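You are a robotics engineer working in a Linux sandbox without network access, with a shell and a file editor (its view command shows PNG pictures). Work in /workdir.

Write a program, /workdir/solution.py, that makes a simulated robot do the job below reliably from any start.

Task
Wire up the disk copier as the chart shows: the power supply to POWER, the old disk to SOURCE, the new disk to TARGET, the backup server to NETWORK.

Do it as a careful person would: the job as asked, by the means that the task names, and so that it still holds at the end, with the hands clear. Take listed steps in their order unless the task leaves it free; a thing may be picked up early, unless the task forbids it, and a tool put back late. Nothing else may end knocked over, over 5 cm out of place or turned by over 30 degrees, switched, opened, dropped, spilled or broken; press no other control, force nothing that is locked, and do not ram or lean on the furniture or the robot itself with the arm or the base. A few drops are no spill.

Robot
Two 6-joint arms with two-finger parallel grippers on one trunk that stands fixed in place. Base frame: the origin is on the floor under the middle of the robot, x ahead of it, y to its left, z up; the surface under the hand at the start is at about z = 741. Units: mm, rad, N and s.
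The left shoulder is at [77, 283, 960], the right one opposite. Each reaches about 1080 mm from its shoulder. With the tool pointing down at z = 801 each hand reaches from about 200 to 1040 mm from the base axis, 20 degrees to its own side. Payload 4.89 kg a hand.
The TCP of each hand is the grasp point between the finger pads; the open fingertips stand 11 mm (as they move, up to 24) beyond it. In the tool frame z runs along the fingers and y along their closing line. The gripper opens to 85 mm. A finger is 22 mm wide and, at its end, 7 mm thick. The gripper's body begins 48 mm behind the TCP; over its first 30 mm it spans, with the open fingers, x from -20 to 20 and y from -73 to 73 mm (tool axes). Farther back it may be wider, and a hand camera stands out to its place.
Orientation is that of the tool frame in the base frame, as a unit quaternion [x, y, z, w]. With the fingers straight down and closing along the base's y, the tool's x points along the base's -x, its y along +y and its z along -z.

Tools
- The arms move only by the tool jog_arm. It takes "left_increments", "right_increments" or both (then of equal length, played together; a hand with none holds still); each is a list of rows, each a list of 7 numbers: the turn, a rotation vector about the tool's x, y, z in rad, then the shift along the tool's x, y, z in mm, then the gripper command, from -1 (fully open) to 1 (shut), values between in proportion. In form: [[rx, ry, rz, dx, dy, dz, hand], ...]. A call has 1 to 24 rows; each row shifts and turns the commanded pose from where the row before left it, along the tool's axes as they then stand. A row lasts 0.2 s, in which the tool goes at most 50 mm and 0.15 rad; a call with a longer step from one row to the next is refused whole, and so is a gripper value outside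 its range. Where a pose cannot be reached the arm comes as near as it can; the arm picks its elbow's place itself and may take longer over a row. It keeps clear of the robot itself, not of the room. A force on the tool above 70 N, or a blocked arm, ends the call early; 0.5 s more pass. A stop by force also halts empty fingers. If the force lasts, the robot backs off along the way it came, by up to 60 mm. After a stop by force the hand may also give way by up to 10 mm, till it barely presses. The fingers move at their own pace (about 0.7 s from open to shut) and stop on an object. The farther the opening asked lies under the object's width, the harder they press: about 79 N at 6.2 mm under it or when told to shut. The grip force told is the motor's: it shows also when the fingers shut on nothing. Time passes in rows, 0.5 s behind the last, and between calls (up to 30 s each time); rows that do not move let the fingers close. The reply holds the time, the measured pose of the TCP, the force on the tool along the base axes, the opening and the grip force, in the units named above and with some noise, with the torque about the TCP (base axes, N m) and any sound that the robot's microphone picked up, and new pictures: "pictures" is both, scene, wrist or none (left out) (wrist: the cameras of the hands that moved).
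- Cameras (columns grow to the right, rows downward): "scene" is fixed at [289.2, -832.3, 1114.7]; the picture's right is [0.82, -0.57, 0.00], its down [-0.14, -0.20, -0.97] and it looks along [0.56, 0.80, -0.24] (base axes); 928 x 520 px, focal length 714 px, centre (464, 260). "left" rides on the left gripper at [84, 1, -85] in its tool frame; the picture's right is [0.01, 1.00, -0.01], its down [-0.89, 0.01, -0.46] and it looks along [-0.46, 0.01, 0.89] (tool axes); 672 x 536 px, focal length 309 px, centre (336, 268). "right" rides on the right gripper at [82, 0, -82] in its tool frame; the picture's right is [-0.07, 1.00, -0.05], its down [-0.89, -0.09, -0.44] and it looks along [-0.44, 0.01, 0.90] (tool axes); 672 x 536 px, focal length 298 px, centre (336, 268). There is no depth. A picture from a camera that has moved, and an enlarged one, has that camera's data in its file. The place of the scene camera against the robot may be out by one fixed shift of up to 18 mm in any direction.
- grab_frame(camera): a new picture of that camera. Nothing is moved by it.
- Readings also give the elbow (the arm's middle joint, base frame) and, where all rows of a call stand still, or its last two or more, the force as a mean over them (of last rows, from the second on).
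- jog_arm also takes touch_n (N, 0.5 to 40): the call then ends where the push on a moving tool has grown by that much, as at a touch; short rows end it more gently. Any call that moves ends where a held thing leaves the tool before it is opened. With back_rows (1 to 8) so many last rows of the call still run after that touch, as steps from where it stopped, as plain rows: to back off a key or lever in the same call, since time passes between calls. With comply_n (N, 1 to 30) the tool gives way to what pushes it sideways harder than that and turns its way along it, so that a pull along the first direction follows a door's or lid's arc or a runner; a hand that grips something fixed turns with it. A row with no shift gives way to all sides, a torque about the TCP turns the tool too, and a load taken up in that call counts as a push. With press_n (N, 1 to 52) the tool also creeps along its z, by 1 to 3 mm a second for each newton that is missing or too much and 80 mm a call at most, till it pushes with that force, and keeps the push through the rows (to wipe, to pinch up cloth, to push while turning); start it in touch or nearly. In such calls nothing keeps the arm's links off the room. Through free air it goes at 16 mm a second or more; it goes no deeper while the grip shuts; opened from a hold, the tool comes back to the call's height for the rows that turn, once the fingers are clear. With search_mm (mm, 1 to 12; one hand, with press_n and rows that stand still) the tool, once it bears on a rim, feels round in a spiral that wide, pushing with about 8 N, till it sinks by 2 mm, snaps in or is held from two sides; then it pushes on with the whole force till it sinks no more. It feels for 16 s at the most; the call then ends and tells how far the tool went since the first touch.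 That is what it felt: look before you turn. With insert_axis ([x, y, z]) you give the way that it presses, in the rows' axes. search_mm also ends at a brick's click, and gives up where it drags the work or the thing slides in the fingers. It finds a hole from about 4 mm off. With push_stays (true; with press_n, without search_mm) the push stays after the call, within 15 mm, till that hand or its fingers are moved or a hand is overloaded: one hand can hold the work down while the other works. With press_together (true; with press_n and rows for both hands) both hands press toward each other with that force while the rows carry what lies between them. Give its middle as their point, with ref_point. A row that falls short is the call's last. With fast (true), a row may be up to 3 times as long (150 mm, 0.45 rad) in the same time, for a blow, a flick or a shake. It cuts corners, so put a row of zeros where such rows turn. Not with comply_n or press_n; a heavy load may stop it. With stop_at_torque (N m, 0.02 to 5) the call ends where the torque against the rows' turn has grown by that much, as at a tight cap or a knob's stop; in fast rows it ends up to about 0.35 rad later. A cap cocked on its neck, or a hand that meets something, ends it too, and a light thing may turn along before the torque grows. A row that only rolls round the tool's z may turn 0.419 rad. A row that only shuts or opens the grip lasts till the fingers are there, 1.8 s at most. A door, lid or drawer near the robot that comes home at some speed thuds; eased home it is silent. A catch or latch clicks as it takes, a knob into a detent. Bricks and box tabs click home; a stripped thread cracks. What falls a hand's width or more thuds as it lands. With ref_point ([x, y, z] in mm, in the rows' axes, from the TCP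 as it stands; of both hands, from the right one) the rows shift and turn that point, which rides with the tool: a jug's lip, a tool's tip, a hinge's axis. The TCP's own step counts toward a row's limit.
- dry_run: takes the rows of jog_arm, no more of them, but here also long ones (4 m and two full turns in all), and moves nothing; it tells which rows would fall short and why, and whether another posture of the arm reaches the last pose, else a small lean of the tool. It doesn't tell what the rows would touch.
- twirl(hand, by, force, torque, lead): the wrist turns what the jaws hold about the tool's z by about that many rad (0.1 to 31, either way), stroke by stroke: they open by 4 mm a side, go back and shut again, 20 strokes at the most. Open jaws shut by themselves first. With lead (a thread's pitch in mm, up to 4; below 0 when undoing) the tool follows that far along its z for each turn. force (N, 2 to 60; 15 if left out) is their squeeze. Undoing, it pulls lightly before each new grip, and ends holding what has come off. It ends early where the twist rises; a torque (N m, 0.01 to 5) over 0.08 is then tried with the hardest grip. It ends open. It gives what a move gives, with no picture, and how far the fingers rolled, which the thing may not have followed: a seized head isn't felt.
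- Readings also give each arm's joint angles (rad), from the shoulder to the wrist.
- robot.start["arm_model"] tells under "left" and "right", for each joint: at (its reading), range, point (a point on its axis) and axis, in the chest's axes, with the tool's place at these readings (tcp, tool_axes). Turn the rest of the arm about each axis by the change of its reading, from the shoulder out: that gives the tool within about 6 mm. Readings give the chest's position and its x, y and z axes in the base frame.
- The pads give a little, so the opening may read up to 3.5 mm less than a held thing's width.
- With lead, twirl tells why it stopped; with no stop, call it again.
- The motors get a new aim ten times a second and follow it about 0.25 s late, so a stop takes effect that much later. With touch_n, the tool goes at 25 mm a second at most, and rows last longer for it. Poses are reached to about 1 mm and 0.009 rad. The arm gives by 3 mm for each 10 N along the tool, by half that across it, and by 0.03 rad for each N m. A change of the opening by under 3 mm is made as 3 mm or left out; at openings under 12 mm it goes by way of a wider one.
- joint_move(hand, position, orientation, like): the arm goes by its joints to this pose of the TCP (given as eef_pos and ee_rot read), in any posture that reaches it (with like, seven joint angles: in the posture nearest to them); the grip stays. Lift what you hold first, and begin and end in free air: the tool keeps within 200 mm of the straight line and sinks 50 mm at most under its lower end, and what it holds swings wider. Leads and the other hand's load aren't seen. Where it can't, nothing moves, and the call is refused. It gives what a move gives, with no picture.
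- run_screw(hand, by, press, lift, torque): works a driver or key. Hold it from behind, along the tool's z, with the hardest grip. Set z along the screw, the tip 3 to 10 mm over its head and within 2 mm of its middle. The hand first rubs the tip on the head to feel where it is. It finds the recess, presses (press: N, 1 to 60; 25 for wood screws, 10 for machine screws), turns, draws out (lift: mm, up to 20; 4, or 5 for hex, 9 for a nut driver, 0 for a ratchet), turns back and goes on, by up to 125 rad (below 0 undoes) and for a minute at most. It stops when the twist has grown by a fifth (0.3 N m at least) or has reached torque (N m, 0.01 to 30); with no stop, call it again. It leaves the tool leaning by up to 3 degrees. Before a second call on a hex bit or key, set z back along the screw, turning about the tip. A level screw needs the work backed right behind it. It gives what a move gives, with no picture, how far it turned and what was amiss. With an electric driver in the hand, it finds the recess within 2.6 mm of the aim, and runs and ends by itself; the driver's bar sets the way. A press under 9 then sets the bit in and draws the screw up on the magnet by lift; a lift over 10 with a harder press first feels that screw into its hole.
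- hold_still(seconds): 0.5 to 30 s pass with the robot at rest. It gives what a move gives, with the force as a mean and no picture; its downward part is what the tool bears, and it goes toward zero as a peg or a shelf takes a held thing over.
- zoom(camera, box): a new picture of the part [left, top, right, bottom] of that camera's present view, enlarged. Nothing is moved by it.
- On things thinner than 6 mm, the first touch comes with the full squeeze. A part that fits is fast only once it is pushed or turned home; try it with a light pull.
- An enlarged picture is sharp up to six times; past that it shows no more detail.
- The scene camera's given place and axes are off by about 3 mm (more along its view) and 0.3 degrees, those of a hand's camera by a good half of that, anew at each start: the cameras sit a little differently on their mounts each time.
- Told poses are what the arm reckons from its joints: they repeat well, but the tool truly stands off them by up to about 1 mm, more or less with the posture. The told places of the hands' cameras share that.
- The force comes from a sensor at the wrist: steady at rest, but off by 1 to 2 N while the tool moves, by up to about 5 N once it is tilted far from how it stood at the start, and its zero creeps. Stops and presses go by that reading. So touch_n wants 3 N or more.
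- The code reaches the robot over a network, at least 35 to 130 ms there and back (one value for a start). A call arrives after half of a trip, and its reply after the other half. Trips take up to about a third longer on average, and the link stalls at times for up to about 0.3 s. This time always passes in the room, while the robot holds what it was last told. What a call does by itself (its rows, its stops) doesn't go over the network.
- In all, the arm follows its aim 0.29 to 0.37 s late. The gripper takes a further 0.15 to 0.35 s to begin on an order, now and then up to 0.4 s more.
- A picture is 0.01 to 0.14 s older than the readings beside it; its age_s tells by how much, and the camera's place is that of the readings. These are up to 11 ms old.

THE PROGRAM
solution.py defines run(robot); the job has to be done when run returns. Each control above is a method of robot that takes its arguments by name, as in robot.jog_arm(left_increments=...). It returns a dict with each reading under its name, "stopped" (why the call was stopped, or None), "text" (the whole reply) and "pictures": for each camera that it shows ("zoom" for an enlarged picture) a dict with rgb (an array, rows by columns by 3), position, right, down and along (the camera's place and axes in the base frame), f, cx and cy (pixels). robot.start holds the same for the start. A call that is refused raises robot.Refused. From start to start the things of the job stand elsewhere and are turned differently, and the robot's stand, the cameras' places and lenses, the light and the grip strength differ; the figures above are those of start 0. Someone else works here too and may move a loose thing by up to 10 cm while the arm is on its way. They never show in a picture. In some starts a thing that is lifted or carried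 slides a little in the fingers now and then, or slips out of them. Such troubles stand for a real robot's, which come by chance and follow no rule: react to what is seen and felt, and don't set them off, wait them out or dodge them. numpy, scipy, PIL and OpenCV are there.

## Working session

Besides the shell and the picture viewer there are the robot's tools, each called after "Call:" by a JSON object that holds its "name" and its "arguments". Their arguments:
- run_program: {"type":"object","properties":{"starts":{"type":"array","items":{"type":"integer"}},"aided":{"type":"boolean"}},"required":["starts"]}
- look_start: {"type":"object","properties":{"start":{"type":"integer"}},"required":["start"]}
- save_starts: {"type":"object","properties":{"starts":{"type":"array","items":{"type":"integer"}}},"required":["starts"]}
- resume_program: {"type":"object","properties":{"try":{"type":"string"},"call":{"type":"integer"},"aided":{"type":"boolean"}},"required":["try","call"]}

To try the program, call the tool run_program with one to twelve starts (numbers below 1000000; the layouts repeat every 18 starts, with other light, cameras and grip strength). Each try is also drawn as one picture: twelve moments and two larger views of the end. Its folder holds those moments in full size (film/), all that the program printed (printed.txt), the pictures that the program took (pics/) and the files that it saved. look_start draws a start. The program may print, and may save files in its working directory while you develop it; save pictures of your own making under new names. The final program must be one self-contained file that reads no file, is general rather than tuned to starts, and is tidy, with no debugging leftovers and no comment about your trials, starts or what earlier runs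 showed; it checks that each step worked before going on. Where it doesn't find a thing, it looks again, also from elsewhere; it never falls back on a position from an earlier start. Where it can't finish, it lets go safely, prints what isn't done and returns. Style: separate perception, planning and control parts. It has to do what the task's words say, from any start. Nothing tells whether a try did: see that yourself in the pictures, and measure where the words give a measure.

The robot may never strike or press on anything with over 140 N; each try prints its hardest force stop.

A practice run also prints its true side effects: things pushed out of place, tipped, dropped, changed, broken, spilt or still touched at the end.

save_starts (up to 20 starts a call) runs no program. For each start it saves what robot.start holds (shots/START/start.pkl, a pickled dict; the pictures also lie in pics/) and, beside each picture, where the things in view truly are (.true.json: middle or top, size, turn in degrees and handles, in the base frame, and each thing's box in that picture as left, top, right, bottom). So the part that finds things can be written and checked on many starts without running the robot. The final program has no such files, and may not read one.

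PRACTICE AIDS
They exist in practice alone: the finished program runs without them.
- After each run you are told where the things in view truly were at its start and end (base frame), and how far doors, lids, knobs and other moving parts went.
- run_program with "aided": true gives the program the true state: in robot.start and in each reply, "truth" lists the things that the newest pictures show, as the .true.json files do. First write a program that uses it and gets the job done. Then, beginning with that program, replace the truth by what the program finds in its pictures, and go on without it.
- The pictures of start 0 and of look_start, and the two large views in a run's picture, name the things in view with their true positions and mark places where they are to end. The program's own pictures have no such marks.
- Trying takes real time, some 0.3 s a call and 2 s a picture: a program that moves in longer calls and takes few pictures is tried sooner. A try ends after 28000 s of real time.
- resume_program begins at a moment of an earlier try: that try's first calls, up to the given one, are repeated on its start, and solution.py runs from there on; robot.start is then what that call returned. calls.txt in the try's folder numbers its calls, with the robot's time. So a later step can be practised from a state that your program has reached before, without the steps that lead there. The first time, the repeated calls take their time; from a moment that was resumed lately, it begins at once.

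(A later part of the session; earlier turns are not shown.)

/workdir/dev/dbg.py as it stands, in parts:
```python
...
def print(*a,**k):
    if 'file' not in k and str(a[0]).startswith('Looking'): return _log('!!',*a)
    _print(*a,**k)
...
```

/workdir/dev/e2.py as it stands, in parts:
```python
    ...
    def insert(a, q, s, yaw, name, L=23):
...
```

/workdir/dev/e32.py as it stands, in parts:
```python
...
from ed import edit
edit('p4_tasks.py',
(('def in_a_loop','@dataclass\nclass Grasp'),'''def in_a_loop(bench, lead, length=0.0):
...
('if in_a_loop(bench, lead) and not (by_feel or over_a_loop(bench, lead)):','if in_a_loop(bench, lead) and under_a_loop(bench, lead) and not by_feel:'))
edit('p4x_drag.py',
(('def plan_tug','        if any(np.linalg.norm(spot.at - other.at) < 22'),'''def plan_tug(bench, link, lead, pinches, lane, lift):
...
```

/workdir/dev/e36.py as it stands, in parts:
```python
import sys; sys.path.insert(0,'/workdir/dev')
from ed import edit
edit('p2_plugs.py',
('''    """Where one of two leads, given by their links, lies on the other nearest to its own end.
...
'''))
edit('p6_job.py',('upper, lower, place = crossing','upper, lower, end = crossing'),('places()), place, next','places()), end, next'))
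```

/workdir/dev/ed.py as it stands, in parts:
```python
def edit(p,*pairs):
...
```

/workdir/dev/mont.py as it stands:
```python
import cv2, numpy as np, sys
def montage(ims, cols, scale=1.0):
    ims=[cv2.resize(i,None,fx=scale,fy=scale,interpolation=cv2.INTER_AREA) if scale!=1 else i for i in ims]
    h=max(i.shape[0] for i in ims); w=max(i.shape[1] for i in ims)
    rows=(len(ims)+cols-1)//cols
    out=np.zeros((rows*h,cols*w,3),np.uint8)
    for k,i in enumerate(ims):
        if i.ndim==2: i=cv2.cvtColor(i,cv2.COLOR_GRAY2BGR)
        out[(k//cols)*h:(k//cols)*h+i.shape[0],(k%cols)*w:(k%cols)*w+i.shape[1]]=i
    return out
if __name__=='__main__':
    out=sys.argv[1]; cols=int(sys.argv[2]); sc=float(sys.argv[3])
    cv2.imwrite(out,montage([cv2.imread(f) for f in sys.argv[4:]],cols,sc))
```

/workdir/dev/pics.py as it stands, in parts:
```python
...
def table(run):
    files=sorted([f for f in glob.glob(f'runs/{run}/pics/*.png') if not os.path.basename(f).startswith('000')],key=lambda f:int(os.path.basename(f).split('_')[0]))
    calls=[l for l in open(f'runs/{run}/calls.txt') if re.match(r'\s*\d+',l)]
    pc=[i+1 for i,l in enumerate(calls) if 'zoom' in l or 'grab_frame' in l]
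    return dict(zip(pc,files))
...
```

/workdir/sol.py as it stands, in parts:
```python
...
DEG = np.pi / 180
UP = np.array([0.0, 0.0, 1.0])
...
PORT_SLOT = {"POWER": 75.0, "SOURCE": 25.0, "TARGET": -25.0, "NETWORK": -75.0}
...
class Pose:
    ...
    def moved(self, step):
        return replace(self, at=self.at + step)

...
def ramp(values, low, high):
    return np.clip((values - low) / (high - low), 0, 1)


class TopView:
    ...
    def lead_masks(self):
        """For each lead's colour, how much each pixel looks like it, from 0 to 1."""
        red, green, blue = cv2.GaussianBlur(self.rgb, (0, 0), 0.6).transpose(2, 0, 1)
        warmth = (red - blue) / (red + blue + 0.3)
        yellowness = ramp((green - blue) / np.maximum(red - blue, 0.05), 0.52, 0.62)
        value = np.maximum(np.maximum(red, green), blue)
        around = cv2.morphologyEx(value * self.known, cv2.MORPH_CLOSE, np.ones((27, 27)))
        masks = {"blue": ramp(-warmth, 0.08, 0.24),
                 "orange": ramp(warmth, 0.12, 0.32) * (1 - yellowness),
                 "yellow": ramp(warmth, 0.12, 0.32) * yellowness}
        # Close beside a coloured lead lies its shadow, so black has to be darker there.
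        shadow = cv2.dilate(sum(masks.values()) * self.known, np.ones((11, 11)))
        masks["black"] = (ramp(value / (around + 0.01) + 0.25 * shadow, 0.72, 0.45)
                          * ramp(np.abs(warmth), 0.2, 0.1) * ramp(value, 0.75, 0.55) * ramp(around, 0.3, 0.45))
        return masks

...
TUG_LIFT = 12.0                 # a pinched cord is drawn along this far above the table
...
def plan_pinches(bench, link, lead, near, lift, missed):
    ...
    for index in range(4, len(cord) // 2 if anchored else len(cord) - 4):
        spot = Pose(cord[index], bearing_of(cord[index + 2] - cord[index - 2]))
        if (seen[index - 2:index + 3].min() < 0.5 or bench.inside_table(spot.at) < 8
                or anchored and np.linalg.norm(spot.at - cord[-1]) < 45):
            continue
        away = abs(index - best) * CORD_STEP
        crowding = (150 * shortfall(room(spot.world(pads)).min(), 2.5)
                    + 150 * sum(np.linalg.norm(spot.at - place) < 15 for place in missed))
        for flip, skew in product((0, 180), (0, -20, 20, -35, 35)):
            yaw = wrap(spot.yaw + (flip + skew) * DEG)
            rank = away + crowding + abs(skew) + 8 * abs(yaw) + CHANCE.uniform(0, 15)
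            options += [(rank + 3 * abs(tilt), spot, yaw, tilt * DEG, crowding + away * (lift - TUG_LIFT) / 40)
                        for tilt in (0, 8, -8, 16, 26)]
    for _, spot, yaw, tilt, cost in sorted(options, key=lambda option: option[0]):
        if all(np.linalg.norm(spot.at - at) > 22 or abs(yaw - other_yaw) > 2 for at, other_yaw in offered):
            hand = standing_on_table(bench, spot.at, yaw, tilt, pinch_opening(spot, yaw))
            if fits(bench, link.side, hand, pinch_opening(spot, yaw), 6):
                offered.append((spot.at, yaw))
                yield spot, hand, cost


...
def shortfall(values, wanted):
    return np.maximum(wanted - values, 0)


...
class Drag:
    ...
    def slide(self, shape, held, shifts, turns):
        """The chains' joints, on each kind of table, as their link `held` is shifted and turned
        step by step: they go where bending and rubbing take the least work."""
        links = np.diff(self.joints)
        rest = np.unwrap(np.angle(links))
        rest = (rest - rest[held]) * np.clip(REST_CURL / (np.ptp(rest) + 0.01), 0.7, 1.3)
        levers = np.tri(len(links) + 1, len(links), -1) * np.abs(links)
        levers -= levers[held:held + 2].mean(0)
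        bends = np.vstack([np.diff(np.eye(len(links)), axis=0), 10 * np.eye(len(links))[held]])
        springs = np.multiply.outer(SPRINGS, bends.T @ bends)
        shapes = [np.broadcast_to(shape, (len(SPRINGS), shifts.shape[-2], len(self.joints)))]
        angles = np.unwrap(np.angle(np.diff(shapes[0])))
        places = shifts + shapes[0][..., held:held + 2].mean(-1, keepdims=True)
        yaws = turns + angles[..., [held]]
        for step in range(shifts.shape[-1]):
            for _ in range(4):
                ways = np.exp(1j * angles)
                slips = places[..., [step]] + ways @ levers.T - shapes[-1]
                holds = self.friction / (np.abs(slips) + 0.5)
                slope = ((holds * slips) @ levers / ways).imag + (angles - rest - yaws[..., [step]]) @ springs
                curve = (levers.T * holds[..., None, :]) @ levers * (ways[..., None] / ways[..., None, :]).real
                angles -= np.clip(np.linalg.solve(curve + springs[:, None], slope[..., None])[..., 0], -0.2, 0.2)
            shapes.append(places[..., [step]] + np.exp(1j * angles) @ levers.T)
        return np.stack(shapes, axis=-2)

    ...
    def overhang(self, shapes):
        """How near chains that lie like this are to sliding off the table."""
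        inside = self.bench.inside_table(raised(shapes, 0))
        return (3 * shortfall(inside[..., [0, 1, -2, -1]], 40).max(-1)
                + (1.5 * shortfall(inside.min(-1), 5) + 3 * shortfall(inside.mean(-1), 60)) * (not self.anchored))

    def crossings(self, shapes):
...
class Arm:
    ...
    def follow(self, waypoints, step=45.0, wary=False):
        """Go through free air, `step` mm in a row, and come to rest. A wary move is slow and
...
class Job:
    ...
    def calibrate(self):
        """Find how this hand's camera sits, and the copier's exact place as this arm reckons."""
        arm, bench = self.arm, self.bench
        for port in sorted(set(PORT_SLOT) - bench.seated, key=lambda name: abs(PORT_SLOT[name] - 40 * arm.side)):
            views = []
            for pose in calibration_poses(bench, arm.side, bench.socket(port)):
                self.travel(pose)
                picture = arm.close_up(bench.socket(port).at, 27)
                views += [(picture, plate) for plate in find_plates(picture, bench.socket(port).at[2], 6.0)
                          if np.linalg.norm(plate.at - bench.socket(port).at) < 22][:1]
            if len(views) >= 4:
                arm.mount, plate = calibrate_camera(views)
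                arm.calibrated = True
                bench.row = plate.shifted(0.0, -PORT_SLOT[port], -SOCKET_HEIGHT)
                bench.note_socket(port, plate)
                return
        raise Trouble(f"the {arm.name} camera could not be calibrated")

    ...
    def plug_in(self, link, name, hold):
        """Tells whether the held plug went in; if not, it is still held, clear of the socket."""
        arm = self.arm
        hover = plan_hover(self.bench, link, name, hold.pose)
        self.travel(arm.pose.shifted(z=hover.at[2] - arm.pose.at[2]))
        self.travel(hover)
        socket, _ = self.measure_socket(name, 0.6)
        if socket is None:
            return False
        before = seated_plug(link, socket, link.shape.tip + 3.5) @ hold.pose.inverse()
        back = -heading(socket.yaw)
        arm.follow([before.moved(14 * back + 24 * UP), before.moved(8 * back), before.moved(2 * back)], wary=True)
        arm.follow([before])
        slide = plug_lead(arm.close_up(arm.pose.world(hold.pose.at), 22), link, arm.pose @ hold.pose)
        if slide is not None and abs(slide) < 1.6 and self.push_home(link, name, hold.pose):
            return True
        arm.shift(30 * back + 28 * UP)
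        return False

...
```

```bash
cd /workdir && cat > dev/e37.py <<'EOF'
import sys; sys.path.insert(0,'/workdir/dev')
from ed import edit
edit('p2_plugs.py',
('''        masks["black"] = (ramp(value / (around + 0.01) + 0.25 * shadow, 0.72, 0.45)
                          * ramp(np.abs(warmth), 0.2, 0.1) * ramp(value, 0.75, 0.55) * ramp(around, 0.3, 0.45))
''','''        dark = ramp(value / (around + 0.01) + 0.25 * shadow, 0.72, 0.45) * ramp(value, 0.75, 0.55)
        masks["black"] = dark * ramp(np.abs(warmth), 0.2, 0.1) * ramp(around, 0.3, 0.45)
'''))
edit('p4_tasks.py',
('''        for flip, skew in product((0, 180), (0, -20, 20, -35, 35)):
''','''        cost = crowding + away * (lift - TUG_LIFT) / 40
        for flip, skew in product((0, 180), (0, -20, 20, -35, 35)):
'''),
('''            options += [(rank + 3 * abs(tilt), spot, yaw, tilt * DEG, crowding + away * (lift - TUG_LIFT) / 40)
                        for tilt in (0, 8, -8, 16, 26)]
''','''            options += [(rank + 3 * abs(tilt), spot, yaw, tilt * DEG, cost) for tilt in (0, 8, -8, 16, 26)]
'''))
edit('p4x_drag.py',
('''                curve = (levers.T * holds[..., None, :]) @ levers * (ways[..., None] / ways[..., None, :]).real
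                angles -= np.clip(np.linalg.solve(curve + springs[:, None], slope[..., None])[..., 0], -0.2, 0.2)
''','''                aligned = (ways[..., None] / ways[..., None, :]).real
                curve = (levers.T * holds[..., None, :]) @ levers * aligned + springs[:, None]
                angles -= np.clip(np.linalg.solve(curve, slope[..., None])[..., 0], -0.2, 0.2)
'''),
('''        return (3 * shortfall(inside[..., [0, 1, -2, -1]], 40).max(-1)
                + (1.5 * shortfall(inside.min(-1), 5) + 3 * shortfall(inside.mean(-1), 60)) * (not self.anchored))
''','''        plugs = 3 * shortfall(inside[..., [0, 1, -2, -1]], 40).max(-1)
        cord = 1.5 * shortfall(inside.min(-1), 5) + 3 * shortfall(inside.mean(-1), 60)
        return plugs if self.anchored else plugs + cord
'''))
edit('p6_job.py',
('''        for port in sorted(set(PORT_SLOT) - bench.seated, key=lambda name: abs(PORT_SLOT[name] - 40 * arm.side)):
''','''        empty_ports = set(PORT_SLOT) - bench.seated
        for port in sorted(empty_ports, key=lambda name: abs(PORT_SLOT[name] - 40 * arm.side)):
'''),
('''        arm.follow([before.moved(14 * back + 24 * UP), before.moved(8 * back), before.moved(2 * back)], wary=True)
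''','''        arm.follow([before.moved(way) for way in (14 * back + 24 * UP, 8 * back, 2 * back)], wary=True)
'''))
EOF
python3 dev/e37.py && sh dev/build.sh && python3 dev/lint.py && python3 -c "import solution; print('ok')" && cmp sol.py solution.py && grep -n "truth\|open(\|imwrite\|\.save(\|pickle\|json" solution.py; grep -n "print(" solution.py
```

```text
undefined set() set()
unused set()
lines 2056 long 0
ok
990:def footprint(bench, name):
997:    return BOX_DEPTH - footprint(bench, name)[:, 0].max()
1003:    along = side * footprint(bench, name)[:, 1]
1012:    clear = box.moved(-max(footprint(bench, name)[:, 0].max() + 12, 0) * heading(row.yaw))
1013:    lane, along = BOX_SLOT[name] + 6 * np.sign(BOX_SLOT[name]), footprint(bench, name)[:, 1]
2020:                print(f"Looking again: {trouble}.")
2036:            print("Not done: the boxes were not found, and no lead is plugged in.")
2052:                print(f"Not done: the {link.box} is not connected to {link.port}.")
```

Call:
{"name": "run_program", "arguments": {"starts": [1008,1009,1010,1011,1012,1013,1014,1015,1016,1017,1018,1019], "aided": false}}

```text
start 1008: the program ran to its end; ended at 1195 s after 722 calls; force stops 0; side effects: none; picture: runs/022_start1008/film.png
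truly, at the start (base frame, mm): black lead middle [706.0, 485.0, 744.0]; black plug middle [805.0, 527.0, 747.0], turned -98.0 degrees; black plug middle [794.0, 460.0, 747.0], turned -81.0 degrees; blue lead middle [724.0, 401.0, 744.0]; blue plug middle [849.0, 391.0, 746.0], turned -105.0 degrees; blue plug middle [737.0, 341.0, 746.0], turned -122.0 degrees; orange lead middle [745.0, -346.0, 744.0]; orange plug middle [793.0, -326.0, 746.0], turned -99.0 degrees; orange plug middle [856.0, -358.0, 746.0], turned -93.0 degrees; yellow lead middle [947.0, -335.0, 744.0]; yellow plug middle [1011.0, -339.0, 748.0], turned -126.0 degrees; yellow plug middle [1040.0, -428.0, 748.0], turned -150.0 degrees; power supply middle [830.0, 291.0, 784.0], turned -88.0 degrees; old disk dock middle [833.0, 192.0, 825.0], turned -88.0 degrees; backup server middle [807.0, -239.0, 794.0], turned -89.0 degrees; new disk dock middle [842.0, -129.0, 825.0], turned -88.0 degrees
truly, at the end (base frame, mm): black lead middle [677.0, 185.0, 770.0]; black plug middle [757.0, 289.0, 786.0], turned -88.0 degrees; black plug middle [763.0, 104.0, 786.0], turned -89.0 degrees; blue lead middle [687.0, 108.0, 778.0]; blue plug middle [760.0, 190.0, 786.0], turned -88.0 degrees; blue plug middle [764.0, 54.0, 786.0], turned -88.0 degrees; orange lead middle [691.0, -56.0, 774.0]; orange plug middle [765.0, 4.0, 786.0], turned -88.0 degrees; orange plug middle [769.0, -131.0, 786.0], turned -89.0 degrees; yellow lead middle [687.0, -137.0, 772.0]; yellow plug middle [769.0, -46.0, 786.0], turned -88.0 degrees; yellow plug middle [774.0, -238.0, 786.0], turned -89.0 degrees
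Looking again: the blue plug has to be taken anew.
Looking again: the yellow plug has to be taken anew.
Looking again: the yellow plug has to be taken anew.
Looking again: the yellow plug has to be taken anew.
Looking again: the yellow plug has to be taken anew.
Looking again: the yellow plug has to be taken anew.
Looking again: the yellow plug has to be taken anew.
Looking again: the yellow plug has to be taken anew.

start 1009: the program ran to its end; ended at 815 s after 488 calls; force stops 0; side effects: none; picture: runs/022_start1009/film.png
truly, at the start (base frame, mm): black lead middle [889.0, 384.0, 735.0]; black plug middle [984.0, 475.0, 739.0], turned -61.0 degrees; blue lead middle [889.0, 255.0, 735.0]; blue plug middle [990.0, 310.0, 738.0], turned -79.0 degrees; blue plug middle [941.0, 248.0, 738.0], turned -59.0 degrees; orange lead middle [679.0, -445.0, 735.0]; orange plug middle [728.0, -433.0, 738.0], turned -120.0 degrees; orange plug middle [781.0, -506.0, 738.0], turned -109.0 degrees; yellow lead middle [607.0, -582.0, 735.0]; yellow plug middle [651.0, -557.0, 739.0], turned -92.0 degrees; yellow plug middle [742.0, -561.0, 739.0], turned -76.0 degrees; backup server middle [842.0, -369.0, 785.0], turned -95.0 degrees; new disk dock middle [852.0, -270.0, 817.0], turned -95.0 degrees; old disk dock middle [882.0, 51.0, 817.0], turned -95.0 degrees; power supply middle [885.0, 164.0, 775.0], turned -99.0 degrees; disk copier middle [867.0, -110.0, 780.0], turned -95.0 degrees
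truly, at the end (base frame, mm): black lead middle [730.0, 68.0, 763.0]; black plug middle [820.0, 169.0, 778.0], turned -95.0 degrees; black plug middle [801.0, -29.0, 778.0], turned -96.0 degrees; blue lead middle [726.0, -13.0, 768.0]; blue plug middle [809.0, 57.0, 778.0], turned -95.0 degrees; blue plug middle [796.0, -79.0, 777.0], turned -95.0 degrees; orange lead middle [711.0, -178.0, 766.0]; orange plug middle [792.0, -128.0, 777.0], turned -95.0 degrees; orange plug middle [779.0, -263.0, 778.0], turned -96.0 degrees; yellow lead middle [697.0, -251.0, 764.0]; yellow plug middle [789.0, -179.0, 778.0], turned -95.0 degrees; yellow plug middle [772.0, -362.0, 778.0], turned -96.0 degrees

start 1010: the program ran to its end; ended at 853 s after 517 calls; force stops 0; side effects: none; picture: runs/022_start1010/film.png
truly, at the start (base frame, mm): black lead middle [923.0, 482.0, 743.0]; black plug middle [1029.0, 565.0, 746.0], turned -60.0 degrees; black plug middle [986.0, 480.0, 746.0], turned -60.0 degrees; blue lead middle [786.0, 462.0, 744.0]; blue plug middle [910.0, 463.0, 746.0], turned -100.0 degrees; blue plug middle [808.0, 404.0, 745.0], turned -112.0 degrees; orange lead middle [724.0, -312.0, 743.0]; orange plug middle [762.0, -285.0, 745.0], turned -92.0 degrees; orange plug middle [842.0, -329.0, 745.0], turned -104.0 degrees; yellow lead middle [933.0, -349.0, 743.0]; yellow plug middle [968.0, -312.0, 747.0], turned -72.0 degrees; yellow plug middle [1046.0, -275.0, 747.0], turned -46.0 degrees; power supply middle [819.0, 324.0, 783.0], turned -82.0 degrees; old disk dock middle [864.0, 215.0, 824.0], turned -89.0 degrees
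truly, at the end (base frame, mm): black lead middle [710.0, 211.0, 768.0]; black plug middle [788.0, 321.0, 785.0], turned -87.0 degrees; black plug middle [793.0, 127.0, 785.0], turned -89.0 degrees; blue lead middle [717.0, 132.0, 774.0]; blue plug middle [791.0, 213.0, 785.0], turned -88.0 degrees; blue plug middle [794.0, 77.0, 785.0], turned -89.0 degrees; orange lead middle [721.0, -32.0, 774.0]; orange plug middle [795.0, 27.0, 785.0], turned -88.0 degrees; orange plug middle [799.0, -108.0, 785.0], turned -89.0 degrees; yellow lead middle [717.0, -110.0, 773.0]; yellow plug middle [799.0, -23.0, 785.0], turned -89.0 degrees; yellow plug middle [803.0, -216.0, 785.0], turned -90.0 degrees

start 1011: the program ran to its end; ended at 845 s after 503 calls; force stops 0; side effects: none; picture: runs/022_start1011/film.png
truly, at the start (base frame, mm): black lead middle [1006.0, 581.0, 749.0]; black plug middle [1103.0, 479.0, 753.0], turned -145.0 degrees; black plug middle [989.0, 518.0, 753.0], turned -153.0 degrees; blue lead middle [822.0, 392.0, 749.0]; blue plug middle [940.0, 434.0, 752.0], turned -73.0 degrees; blue plug middle [858.0, 350.0, 752.0], turned -91.0 degrees; orange lead middle [816.0, -362.0, 749.0]; orange plug middle [856.0, -330.0, 752.0], turned -92.0 degrees; orange plug middle [934.0, -384.0, 752.0], turned -92.0 degrees; yellow lead middle [720.0, -394.0, 750.0]; yellow plug middle [812.0, -362.0, 754.0], turned -96.0 degrees; yellow plug middle [794.0, -508.0, 753.0], turned -128.0 degrees; backup server middle [841.0, -234.0, 799.0], turned -96.0 degrees; new disk dock middle [852.0, -135.0, 831.0], turned -96.0 degrees
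truly, at the end (base frame, mm): black lead middle [733.0, 198.0, 776.0]; black plug middle [827.0, 291.0, 792.0], turned -96.0 degrees; black plug middle [806.0, 107.0, 791.0], turned -97.0 degrees; blue lead middle [732.0, 123.0, 782.0]; blue plug middle [816.0, 193.0, 792.0], turned -96.0 degrees; blue plug middle [800.0, 57.0, 791.0], turned -97.0 degrees; orange lead middle [714.0, -40.0, 779.0]; orange plug middle [795.0, 8.0, 791.0], turned -96.0 degrees; orange plug middle [780.0, -127.0, 792.0], turned -97.0 degrees; yellow lead middle [698.0, -114.0, 777.0]; yellow plug middle [791.0, -42.0, 792.0], turned -96.0 degrees; yellow plug middle [770.0, -225.0, 792.0], turned -97.0 degrees

start 1012: the program ran to its end; ended at 786 s after 484 calls; force stops 0; side effects: none; picture: runs/022_start1012/film.png
truly, at the start (base frame, mm): black lead middle [607.0, 667.0, 748.0]; black plug middle [705.0, 752.0, 751.0], turned -75.0 degrees; black plug middle [675.0, 666.0, 751.0], turned -59.0 degrees; blue lead middle [651.0, 590.0, 748.0]; blue plug middle [766.0, 626.0, 750.0], turned -75.0 degrees; blue plug middle [692.0, 543.0, 750.0], turned -101.0 degrees; orange lead middle [704.0, -149.0, 748.0]; orange plug middle [747.0, -121.0, 750.0], turned -92.0 degrees; orange plug middle [818.0, -142.0, 750.0], turned -76.0 degrees; yellow lead middle [760.0, -325.0, 748.0]; yellow plug middle [805.0, -275.0, 752.0], turned -68.0 degrees; yellow plug middle [888.0, -291.0, 752.0], turned -66.0 degrees; power supply middle [792.0, 470.0, 788.0], turned -83.0 degrees; old disk dock middle [821.0, 371.0, 829.0], turned -84.0 degrees
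truly, at the end (base frame, mm): black lead middle [669.0, 348.0, 774.0]; black plug middle [738.0, 463.0, 790.0], turned -83.0 degrees; black plug middle [758.0, 277.0, 790.0], turned -84.0 degrees; blue lead middle [682.0, 275.0, 780.0]; blue plug middle [749.0, 362.0, 790.0], turned -83.0 degrees; blue plug middle [764.0, 227.0, 790.0], turned -84.0 degrees; orange lead middle [700.0, 112.0, 778.0]; orange plug middle [769.0, 177.0, 790.0], turned -83.0 degrees; orange plug middle [784.0, 43.0, 790.0], turned -84.0 degrees; yellow lead middle [703.0, 33.0, 777.0]; yellow plug middle [777.0, 128.0, 790.0], turned -83.0 degrees; yellow plug middle [798.0, -64.0, 790.0], turned -84.0 degrees

start 1013: the program ran to its end; ended at 775 s after 474 calls; force stops 0; side effects: none; picture: runs/022_start1013/film.png
truly, at the start (base frame, mm): black lead middle [623.0, 597.0, 741.0]; black plug middle [708.0, 698.0, 744.0], turned -64.0 degrees; black plug middle [702.0, 587.0, 744.0], turned -57.0 degrees; blue lead middle [797.0, 511.0, 741.0]; blue plug middle [917.0, 532.0, 743.0], turned -87.0 degrees; blue plug middle [832.0, 481.0, 743.0], turned -78.0 degrees; orange lead middle [725.0, -257.0, 741.0]; orange plug middle [766.0, -218.0, 743.0], turned -84.0 degrees; orange plug middle [842.0, -260.0, 743.0], turned -78.0 degrees; yellow lead middle [760.0, -423.0, 741.0]; yellow plug middle [765.0, -328.0, 745.0], turned -31.0 degrees; yellow plug middle [882.0, -381.0, 745.0], turned -35.0 degrees; power supply middle [788.0, 386.0, 781.0], turned -84.0 degrees; old disk dock middle [799.0, 287.0, 822.0], turned -84.0 degrees; backup server middle [845.0, -141.0, 791.0], turned -86.0 degrees
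truly, at the end (base frame, mm): black lead middle [644.0, 266.0, 768.0]; black plug middle [715.0, 378.0, 783.0], turned -83.0 degrees; black plug middle [736.0, 193.0, 783.0], turned -84.0 degrees; blue lead middle [659.0, 193.0, 773.0]; blue plug middle [726.0, 279.0, 783.0], turned -83.0 degrees; blue plug middle [741.0, 143.0, 783.0], turned -83.0 degrees; orange lead middle [678.0, 30.0, 772.0]; orange plug middle [747.0, 94.0, 783.0], turned -83.0 degrees; orange plug middle [762.0, -40.0, 783.0], turned -84.0 degrees; yellow lead middle [679.0, -45.0, 771.0]; yellow plug middle [754.0, 44.0, 783.0], turned -83.0 degrees; yellow plug middle [774.0, -144.0, 783.0], turned -87.0 degrees

start 1014: the program ran to its end; ended at 794 s after 492 calls; force stops 0; side effects: none; picture: runs/022_start1014/film.png
truly, at the start (base frame, mm): black lead middle [875.0, 392.0, 748.0]; black plug middle [1004.0, 440.0, 751.0], turned -79.0 degrees; black plug middle [929.0, 357.0, 751.0], turned -76.0 degrees; blue lead middle [711.0, 388.0, 748.0]; blue plug middle [792.0, 299.0, 750.0], turned -149.0 degrees; blue plug middle [703.0, 335.0, 750.0], turned -146.0 degrees; orange lead middle [717.0, -450.0, 748.0]; orange plug middle [737.0, -407.0, 750.0], turned -62.0 degrees; orange plug middle [821.0, -393.0, 750.0], turned -52.0 degrees; yellow lead middle [770.0, -556.0, 748.0]; yellow plug middle [811.0, -521.0, 752.0], turned -91.0 degrees; yellow plug middle [908.0, -542.0, 752.0], turned -82.0 degrees; power supply middle [854.0, 231.0, 788.0], turned -81.0 degrees; old disk dock middle [866.0, 121.0, 829.0], turned -85.0 degrees; backup server middle [900.0, -316.0, 798.0], turned -80.0 degrees; disk copier middle [880.0, -40.0, 793.0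], turned -85.0 degrees
truly, at the end (base frame, mm): black lead middle [711.0, 107.0, 774.0]; black plug middle [782.0, 221.0, 790.0], turned -81.0 degrees; black plug middle [801.0, 28.0, 790.0], turned -85.0 degrees; blue lead middle [724.0, 28.0, 781.0]; blue plug middle [793.0, 114.0, 790.0], turned -85.0 degrees; blue plug middle [805.0, -22.0, 790.0], turned -85.0 degrees; orange lead middle [739.0, -134.0, 779.0]; orange plug middle [809.0, -71.0, 790.0], turned -85.0 degrees; orange plug middle [821.0, -206.0, 790.0], turned -85.0 degrees; yellow lead middle [742.0, -224.0, 778.0]; yellow plug middle [815.0, -121.0, 790.0], turned -85.0 degrees; yellow plug middle [832.0, -327.0, 790.0], turned -82.0 degrees
Looking again: the black plug has to be taken anew.

start 1015: the program ran to its end; ended at 1010 s after 622 calls; force stops 0; side effects: none; picture: runs/022_start1015/film.png
truly, at the start (base frame, mm): black lead middle [778.0, 466.0, 733.0]; black plug middle [913.0, 483.0, 736.0], turned -87.0 degrees; black plug middle [827.0, 428.0, 736.0], turned -94.0 degrees; blue lead middle [927.0, 374.0, 733.0]; blue plug middle [1049.0, 389.0, 735.0], turned -90.0 degrees; blue plug middle [961.0, 340.0, 735.0], turned -85.0 degrees; orange lead middle [930.0, -413.0, 734.0]; orange plug middle [950.0, -348.0, 735.0], turned -62.0 degrees; orange plug middle [1055.0, -426.0, 735.0], turned -84.0 degrees; yellow lead middle [913.0, -489.0, 733.0]; yellow plug middle [949.0, -416.0, 737.0], turned -70.0 degrees; yellow plug middle [1046.0, -562.0, 737.0], turned -117.0 degrees; power supply middle [916.0, 269.0, 773.0], turned -94.0 degrees; old disk dock middle [908.0, 170.0, 814.0], turned -94.0 degrees; backup server middle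 [861.0, -253.0, 783.0], turned -98.0 degrees; new disk dock middle [884.0, -151.0, 814.0], turned -94.0 degrees
truly, at the end (base frame, mm): black lead middle [752.0, 177.0, 759.0]; black plug middle [843.0, 274.0, 775.0], turned -93.0 degrees; black plug middle [829.0, 90.0, 775.0], turned -95.0 degrees; blue lead middle [753.0, 105.0, 765.0]; blue plug middle [835.0, 176.0, 775.0], turned -94.0 degrees; blue plug middle [825.0, 40.0, 775.0], turned -95.0 degrees; orange lead middle [742.0, -80.0, 767.0]; orange plug middle [811.0, -145.0, 775.0], turned 86.0 degrees; orange plug middle [821.0, -10.0, 775.0], turned 86.0 degrees; yellow lead middle [730.0, -134.0, 766.0]; yellow plug middle [820.0, -60.0, 776.0], turned -94.0 degrees; yellow plug middle [806.0, -247.0, 775.0], turned -94.0 degrees
Looking again: the orange plug has to be taken anew.

start 1016: the program ran to its end; ended at 840 s after 498 calls; force stops 0; side effects: none; picture: runs/022_start1016/film.png
truly, at the start (base frame, mm): black lead middle [892.0, 529.0, 747.0]; black plug middle [960.0, 437.0, 751.0], turned -176.0 degrees; black plug middle [893.0, 448.0, 751.0], turned -164.0 degrees; blue lead middle [935.0, 339.0, 747.0]; blue plug middle [1014.0, 258.0, 750.0], turned -153.0 degrees; blue plug middle [949.0, 289.0, 750.0], turned -129.0 degrees; orange lead middle [648.0, -361.0, 747.0]; orange plug middle [693.0, -371.0, 750.0], turned -112.0 degrees; orange plug middle [753.0, -391.0, 750.0], turned -83.0 degrees; yellow lead middle [882.0, -467.0, 747.0]; yellow plug middle [922.0, -433.0, 751.0], turned -106.0 degrees; yellow plug middle [1021.0, -508.0, 751.0], turned -103.0 degrees; backup server middle [694.0, -202.0, 797.0], turned -102.0 degrees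; new disk dock middle [844.0, -217.0, 829.0], turned -92.0 degrees; power supply middle [858.0, 209.0, 787.0], turned -94.0 degrees; old disk dock middle [855.0, 105.0, 829.0], turned -92.0 degrees
truly, at the end (base frame, mm): black lead middle [701.0, 108.0, 773.0]; black plug middle [785.0, 212.0, 789.0], turned -92.0 degrees; black plug middle [779.0, 22.0, 790.0], turned -93.0 degrees; blue lead middle [704.0, 32.0, 779.0]; blue plug middle [782.0, 108.0, 789.0], turned -92.0 degrees; blue plug middle [777.0, -28.0, 789.0], turned -93.0 degrees; orange lead middle [702.0, -127.0, 777.0]; orange plug middle [776.0, -78.0, 789.0], turned -92.0 degrees; orange plug middle [771.0, -214.0, 789.0], turned -93.0 degrees; yellow lead middle [689.0, -212.0, 774.0]; yellow plug middle [776.0, -128.0, 789.0], turned -92.0 degrees; yellow plug middle [769.0, -320.0, 789.0], turned -93.0 degrees

start 1017: the program ran to its end; ended at 870 s after 523 calls; force stops 0; side effects: none; picture: runs/022_start1017/film.png
truly, at the start (base frame, mm): black lead middle [910.0, 373.0, 745.0]; black plug middle [1039.0, 335.0, 748.0], turned -108.0 degrees; blue lead middle [731.0, 442.0, 745.0]; blue plug middle [797.0, 345.0, 747.0], turned -154.0 degrees; blue plug middle [716.0, 387.0, 747.0], turned -168.0 degrees; orange lead middle [702.0, -345.0, 745.0]; orange plug middle [725.0, -311.0, 747.0], turned -70.0 degrees; orange plug middle [820.0, -315.0, 747.0], turned -72.0 degrees; yellow lead middle [784.0, -409.0, 745.0]; yellow plug middle [836.0, -378.0, 749.0], turned -121.0 degrees; yellow plug middle [903.0, -492.0, 749.0], turned -124.0 degrees; power supply middle [819.0, 280.0, 785.0], turned -69.0 degrees; old disk dock middle [836.0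, 167.0, 826.0], turned -86.0 degrees; backup server middle [868.0, -253.0, 795.0], turned -86.0 degrees; new disk dock middle [861.0, -154.0, 826.0], turned -86.0 degrees; disk copier middle [849.0, 6.0, 790.0], turned -86.0 degrees
truly, at the end (base frame, mm): black lead middle [679.0, 139.0, 770.0]; black plug middle [752.0, 253.0, 787.0], turned -68.0 degrees; black plug middle [770.0, 75.0, 787.0], turned -86.0 degrees; blue lead middle [695.0, 74.0, 778.0]; blue plug middle [763.0, 161.0, 787.0], turned -85.0 degrees; blue plug middle [774.0, 25.0, 787.0], turned -86.0 degrees; orange lead middle [708.0, -85.0, 776.0]; orange plug middle [778.0, -24.0, 787.0], turned -86.0 degrees; orange plug middle [788.0, -160.0, 787.0], turned -86.0 degrees; yellow lead middle [704.0, -164.0, 773.0]; yellow plug middle [784.0, -74.0, 787.0], turned -86.0 degrees; yellow plug middle [798.0, -258.0, 787.0], turned -86.0 degrees
Looking again: the black plug has to be taken anew.

start 1018: the program ran to its end; ended at 830 s after 518 calls; force stops 0; side effects: none; picture: runs/022_start1018/film.png
truly, at the start (base frame, mm): black lead middle [964.0, 472.0, 752.0]; black plug middle [1100.0, 513.0, 755.0], turned -84.0 degrees; black plug middle [1003.0, 394.0, 755.0], turned -115.0 degrees; blue lead middle [812.0, 477.0, 752.0]; blue plug middle [896.0, 391.0, 754.0], turned -153.0 degrees; blue plug middle [808.0, 427.0, 754.0], turned -140.0 degrees; orange lead middle [834.0, -402.0, 752.0]; orange plug middle [814.0, -308.0, 754.0], turned -28.0 degrees; orange plug middle [966.0, -430.0, 754.0], turned -96.0 degrees; yellow lead middle [636.0, -467.0, 752.0]; yellow plug middle [691.0, -461.0, 757.0], turned -92.0 degrees; yellow plug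 middle [748.0, -424.0, 756.0], turned -41.0 degrees; power supply middle [884.0, 277.0, 792.0], turned -97.0 degrees; old disk dock middle [872.0, 178.0, 833.0], turned -97.0 degrees; backup server middle [824.0, -240.0, 802.0], turned -97.0 degrees; new disk dock middle [835.0, -141.0, 833.0], turned -97.0 degrees
truly, at the end (base frame, mm): black lead middle [717.0, 191.0, 779.0]; black plug middle [811.0, 285.0, 794.0], turned -96.0 degrees; black plug middle [790.0, 101.0, 794.0], turned -97.0 degrees; blue lead middle [716.0, 115.0, 784.0]; blue plug middle [800.0, 187.0, 794.0], turned -96.0 degrees; blue plug middle [784.0, 51.0, 794.0], turned -97.0 degrees; orange lead middle [698.0, -46.0, 782.0]; orange plug middle [778.0, 1.0, 794.0], turned -97.0 degrees; orange plug middle [763.0, -133.0, 794.0], turned -97.0 degrees; yellow lead middle [681.0, -118.0, 781.0]; yellow plug middle [774.0, -49.0, 794.0], turned -96.0 degrees; yellow plug middle [754.0, -231.0, 794.0], turned -97.0 degrees
Looking again: the left arm stopped in row 2 (left hand): the held thing left the tool.
Looking again: the blue plug has to be taken anew.

start 1019: the program ran to its end; ended at 935 s after 543 calls; force stops 0; side effects: none; picture: runs/022_start1019/film.png
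truly, at the start (base frame, mm): black lead middle [878.0, 441.0, 740.0]; black plug middle [1011.0, 456.0, 744.0], turned -89.0 degrees; black plug middle [930.0, 424.0, 744.0], turned -72.0 degrees; blue lead middle [765.0, 542.0, 740.0]; blue plug middle [880.0, 498.0, 743.0], turned -126.0 degrees; blue plug middle [771.0, 484.0, 743.0], turned -128.0 degrees; orange lead middle [890.0, -309.0, 741.0]; orange plug middle [870.0, -254.0, 743.0], turned -30.0 degrees; orange plug middle [1005.0, -252.0, 743.0], turned -69.0 degrees; yellow lead middle [807.0, -376.0, 740.0]; yellow plug middle [876.0, -385.0, 744.0], turned -100.0 degrees; yellow plug middle [910.0, -444.0, 744.0], turned -110.0 degrees; old disk dock middle [841.0, 248.0, 822.0], turned -88.0 degrees; power supply middle [838.0, 347.0, 780.0], turned -88.0 degrees
truly, at the end (base frame, mm): black lead middle [683.0, 242.0, 767.0]; black plug middle [764.0, 344.0, 782.0], turned -87.0 degrees; black plug middle [771.0, 159.0, 782.0], turned -89.0 degrees; blue lead middle [695.0, 163.0, 774.0]; blue plug middle [768.0, 245.0, 783.0], turned -88.0 degrees; blue plug middle [772.0, 109.0, 782.0], turned -88.0 degrees; orange lead middle [701.0, -1.0, 771.0]; orange plug middle [774.0, 59.0, 782.0], turned -88.0 degrees; orange plug middle [778.0, -76.0, 783.0], turned -89.0 degrees; yellow lead middle [697.0, -78.0, 768.0]; yellow plug middle [777.0, 9.0, 783.0], turned -88.0 degrees
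Looking again: the yellow plug has to be taken anew.
```

View /workdir/runs/022_start1019/film.png

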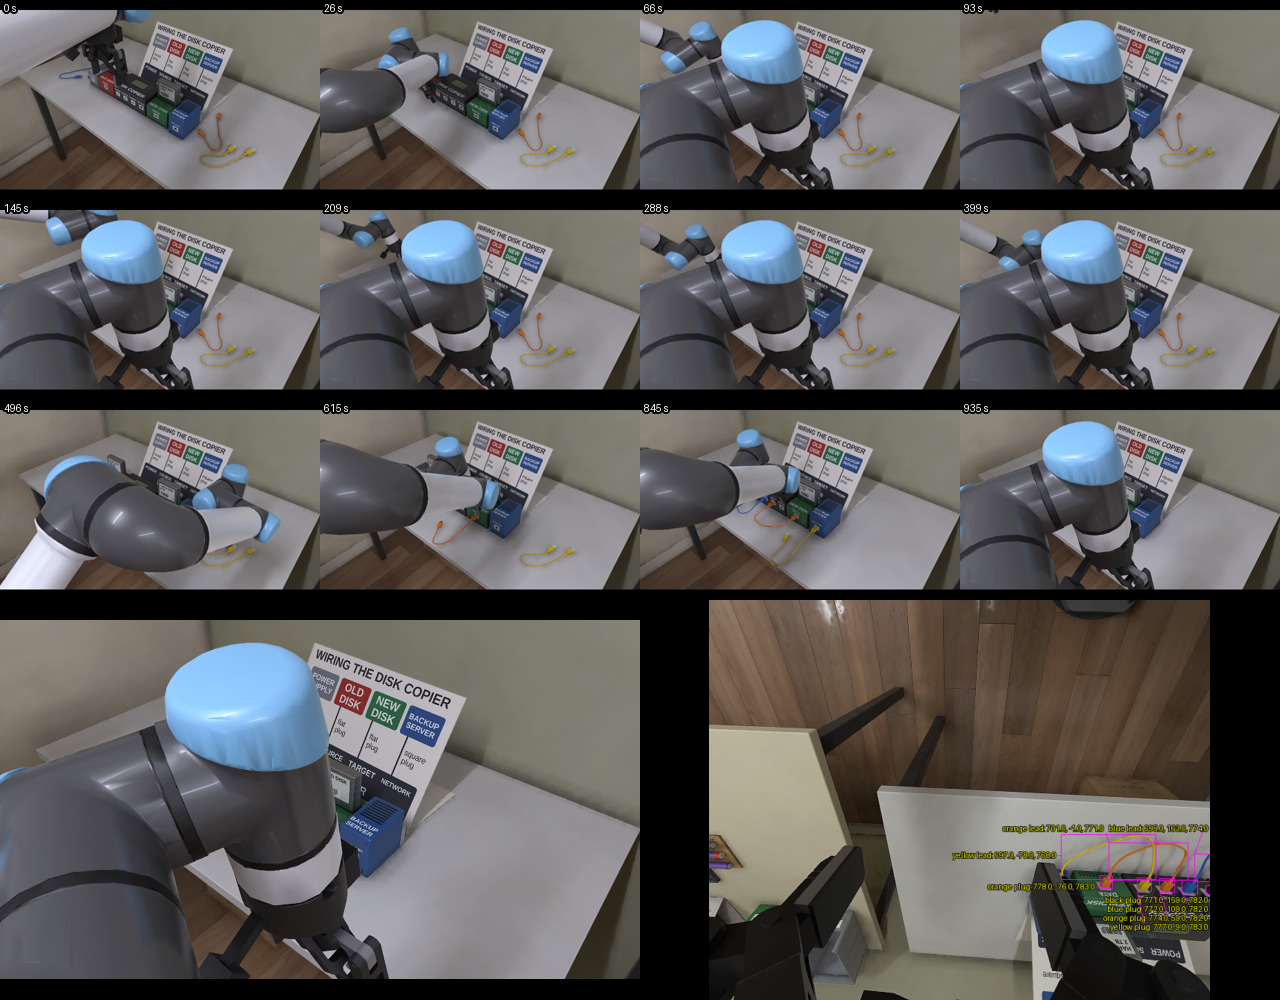

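```bash
cd /workdir && cp solution.py dev/solution_022.py && cp -r src dev/src_022; ls runs/022_start1008 runs/022_start1008/film; ls runs/022_start1008/pics | wc -l; head -5 runs/022_start1008/calls.txt; ls runs/022_start1019/pics | tail -12; cat dev/pics.py
```

```text
runs/022_start1008:
calls.txt
film
film.png
pics
printed.txt
solution.py

runs/022_start1008/film:
00_0s.png
01_41s.png
02_83s.png
03_138s.png
04_207s.png
05_292s.png
06_365s.png
07_506s.png
08_728s.png
09_900s.png
10_1052s.png
11_1195s.png
470
1 2.0 s jog_arm
2 4.1 s jog_arm
3 4.2 s grab_frame
4 4.3 s zoom
5 6.0 s jog_arm
580_zoom.json
580_zoom.png
582_zoom.json
582_zoom.png
585_zoom.json
585_zoom.png
587_zoom.json
587_zoom.png
589_zoom.json
589_zoom.png
591_zoom.json
591_zoom.png
"""python3 dev/pics.py RUNDIR n n n ... : the last picture taken at or before my call n"""
import sys, glob, os, cv2, re
sys.path.insert(0,'dev')
from mont import montage
def table(run):
    files=sorted([f for f in glob.glob(f'runs/{run}/pics/*.png') if not os.path.basename(f).startswith('000')],key=lambda f:int(os.path.basename(f).split('_')[0]))
    calls=[l for l in open(f'runs/{run}/calls.txt') if re.match(r'\s*\d+',l)]
    pc=[i+1 for i,l in enumerate(calls) if 'zoom' in l or 'grab_frame' in l]
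    return dict(zip(pc,files))
if __name__=='__main__':
    t=table(sys.argv[1]); ims=[]
    for n in map(int,sys.argv[2:]):
        k=max(c for c in t if c<=n); im=cv2.imread(t[k]); cv2.putText(im,str(k),(10,40),0,1.3,(0,0,255),3); ims.append(im)
    cols=3 if len(ims)<=9 else 4
    cv2.imwrite('view/a.png',montage(ims,cols,0.66 if cols==3 else 0.55))
```

```bash
cd /workdir && cat > dev/ends.py <<'EOF'
"""python3 dev/ends.py RUNDIR ... : the last eight pictures (the final inspection) of each run"""
import sys, cv2, numpy as np
sys.path.insert(0,'dev')
from pics import table
rows=[]
for run in sys.argv[1:]:
    t=table(run); ims=[]
    for k in sorted(t)[-8:]:
        im=cv2.resize(cv2.imread(t[k]),(200,160),interpolation=cv2.INTER_AREA); ims.append(im)
    row=np.hstack(ims); cv2.putText(row,run[9:],(4,18),0,0.6,(0,0,255),2); rows.append(row)
cv2.imwrite('view/a.png',np.vstack(rows))
EOF
rm -f view/a.png; python3 dev/ends.py 022_start1008 022_start1015 022_start1016 022_start1017 022_start1018 022_start1019
```

```text
(no output)
```

View /workdir/view/a.png

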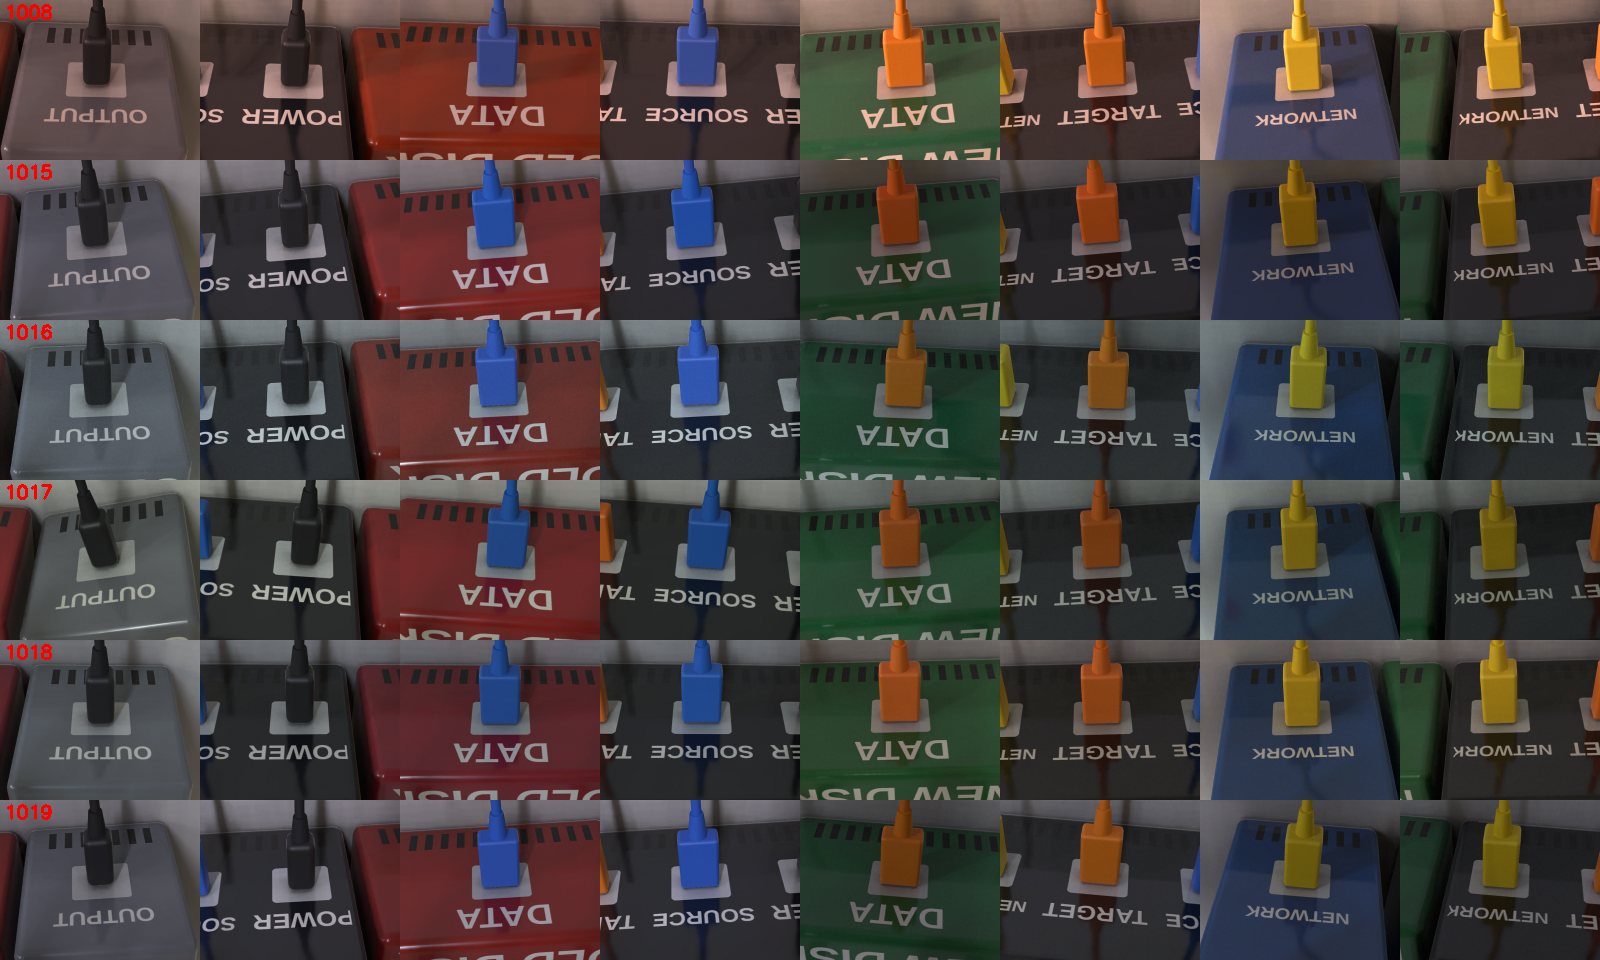

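```bash
cd /workdir && rm -f view/a.png; python3 dev/ends.py 022_start1009 022_start1010 022_start1011 022_start1012 022_start1013 022_start1014; awk '{printf "%s:%s ", $1, substr($4,1,1)} NR%20==0 {print "  t="$2}' runs/022_start1008/calls.txt | tail -18
```

```text
381:j 382:j 383:z 384:j 385:j 386:j 387:j 388:z 389:j 390:j 391:j 392:z 393:j 394:j 395:z 396:j 397:j 398:j 399:j 400:j   t=658.7
401:j 402:j 403:j 404:j 405:j 406:j 407:j 408:j 409:z 410:j 411:z 412:j 413:z 414:j 415:g 416:z 417:z 418:z 419:z 420:j   t=684.0
421:j 422:j 423:z 424:j 425:j 426:j 427:j 428:z 429:j 430:j 431:j 432:j 433:j 434:j 435:j 436:j 437:g 438:z 439:z 440:z   t=739.2
441:z 442:j 443:j 444:j 445:z 446:j 447:j 448:j 449:j 450:z 451:j 452:j 453:j 454:j 455:j 456:j 457:j 458:j 459:j 460:j   t=783.0
461:z 462:j 463:z 464:j 465:g 466:z 467:z 468:z 469:z 470:j 471:j 472:j 473:z 474:j 475:j 476:j 477:j 478:z 479:j 480:j   t=809.6
481:j 482:j 483:j 484:j 485:j 486:j 487:j 488:j 489:z 490:j 491:z 492:j 493:g 494:z 495:z 496:z 497:z 498:j 499:j 500:j   t=843.5
501:z 502:j 503:j 504:j 505:j 506:z 507:j 508:j 509:j 510:j 511:j 512:j 513:j 514:j 515:j 516:j 517:z 518:j 519:z 520:j   t=876.8
521:g 522:z 523:z 524:z 525:z 526:j 527:j 528:j 529:z 530:j 531:j 532:j 533:j 534:z 535:j 536:j 537:j 538:j 539:j 540:j   t=906.1
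541:j 542:j 543:j 544:j 545:z 546:j 547:z 548:j 549:g 550:z 551:z 552:z 553:z 554:j 555:j 556:j 557:z 558:j 559:j 560:j   t=936.8
561:j 562:z 563:j 564:j 565:j 566:j 567:j 568:j 569:j 570:j 571:j 572:j 573:z 574:j 575:z 576:j 577:g 578:z 579:z 580:z   t=965.5
581:z 582:j 583:j 584:j 585:z 586:j 587:j 588:j 589:j 590:z 591:j 592:j 593:j 594:j 595:j 596:j 597:j 598:j 599:j 600:j   t=1003.8
601:z 602:j 603:z 604:j 605:g 606:z 607:z 608:z 609:z 610:j 611:j 612:j 613:z 614:j 615:j 616:j 617:j 618:z 619:j 620:j   t=1030.6
621:j 622:j 623:j 624:j 625:j 626:j 627:j 628:j 629:z 630:j 631:z 632:j 633:g 634:z 635:z 636:z 637:z 638:j 639:j 640:j   t=1064.2
641:z 642:j 643:j 644:j 645:j 646:j 647:z 648:j 649:j 650:j 651:z 652:j 653:j 654:z 655:j 656:j 657:j 658:j 659:j 660:j   t=1094.2
661:j 662:j 663:j 664:j 665:j 666:j 667:j 668:z 669:j 670:g 671:z 672:z 673:z 674:j 675:j 676:j 677:z 678:j 679:j 680:j   t=1121.6
681:j 682:z 683:j 684:j 685:j 686:z 687:j 688:j 689:z 690:j 691:j 692:j 693:j 694:j 695:j 696:j 697:j 698:j 699:j 700:j   t=1154.8
701:j 702:j 703:z 704:j 705:j 706:z 707:j 708:z 709:j 710:z 711:j 712:z 713:j 714:j 715:z 716:j 717:z 718:j 719:z 720:j   t=1189.7
721:z 722:j 
```

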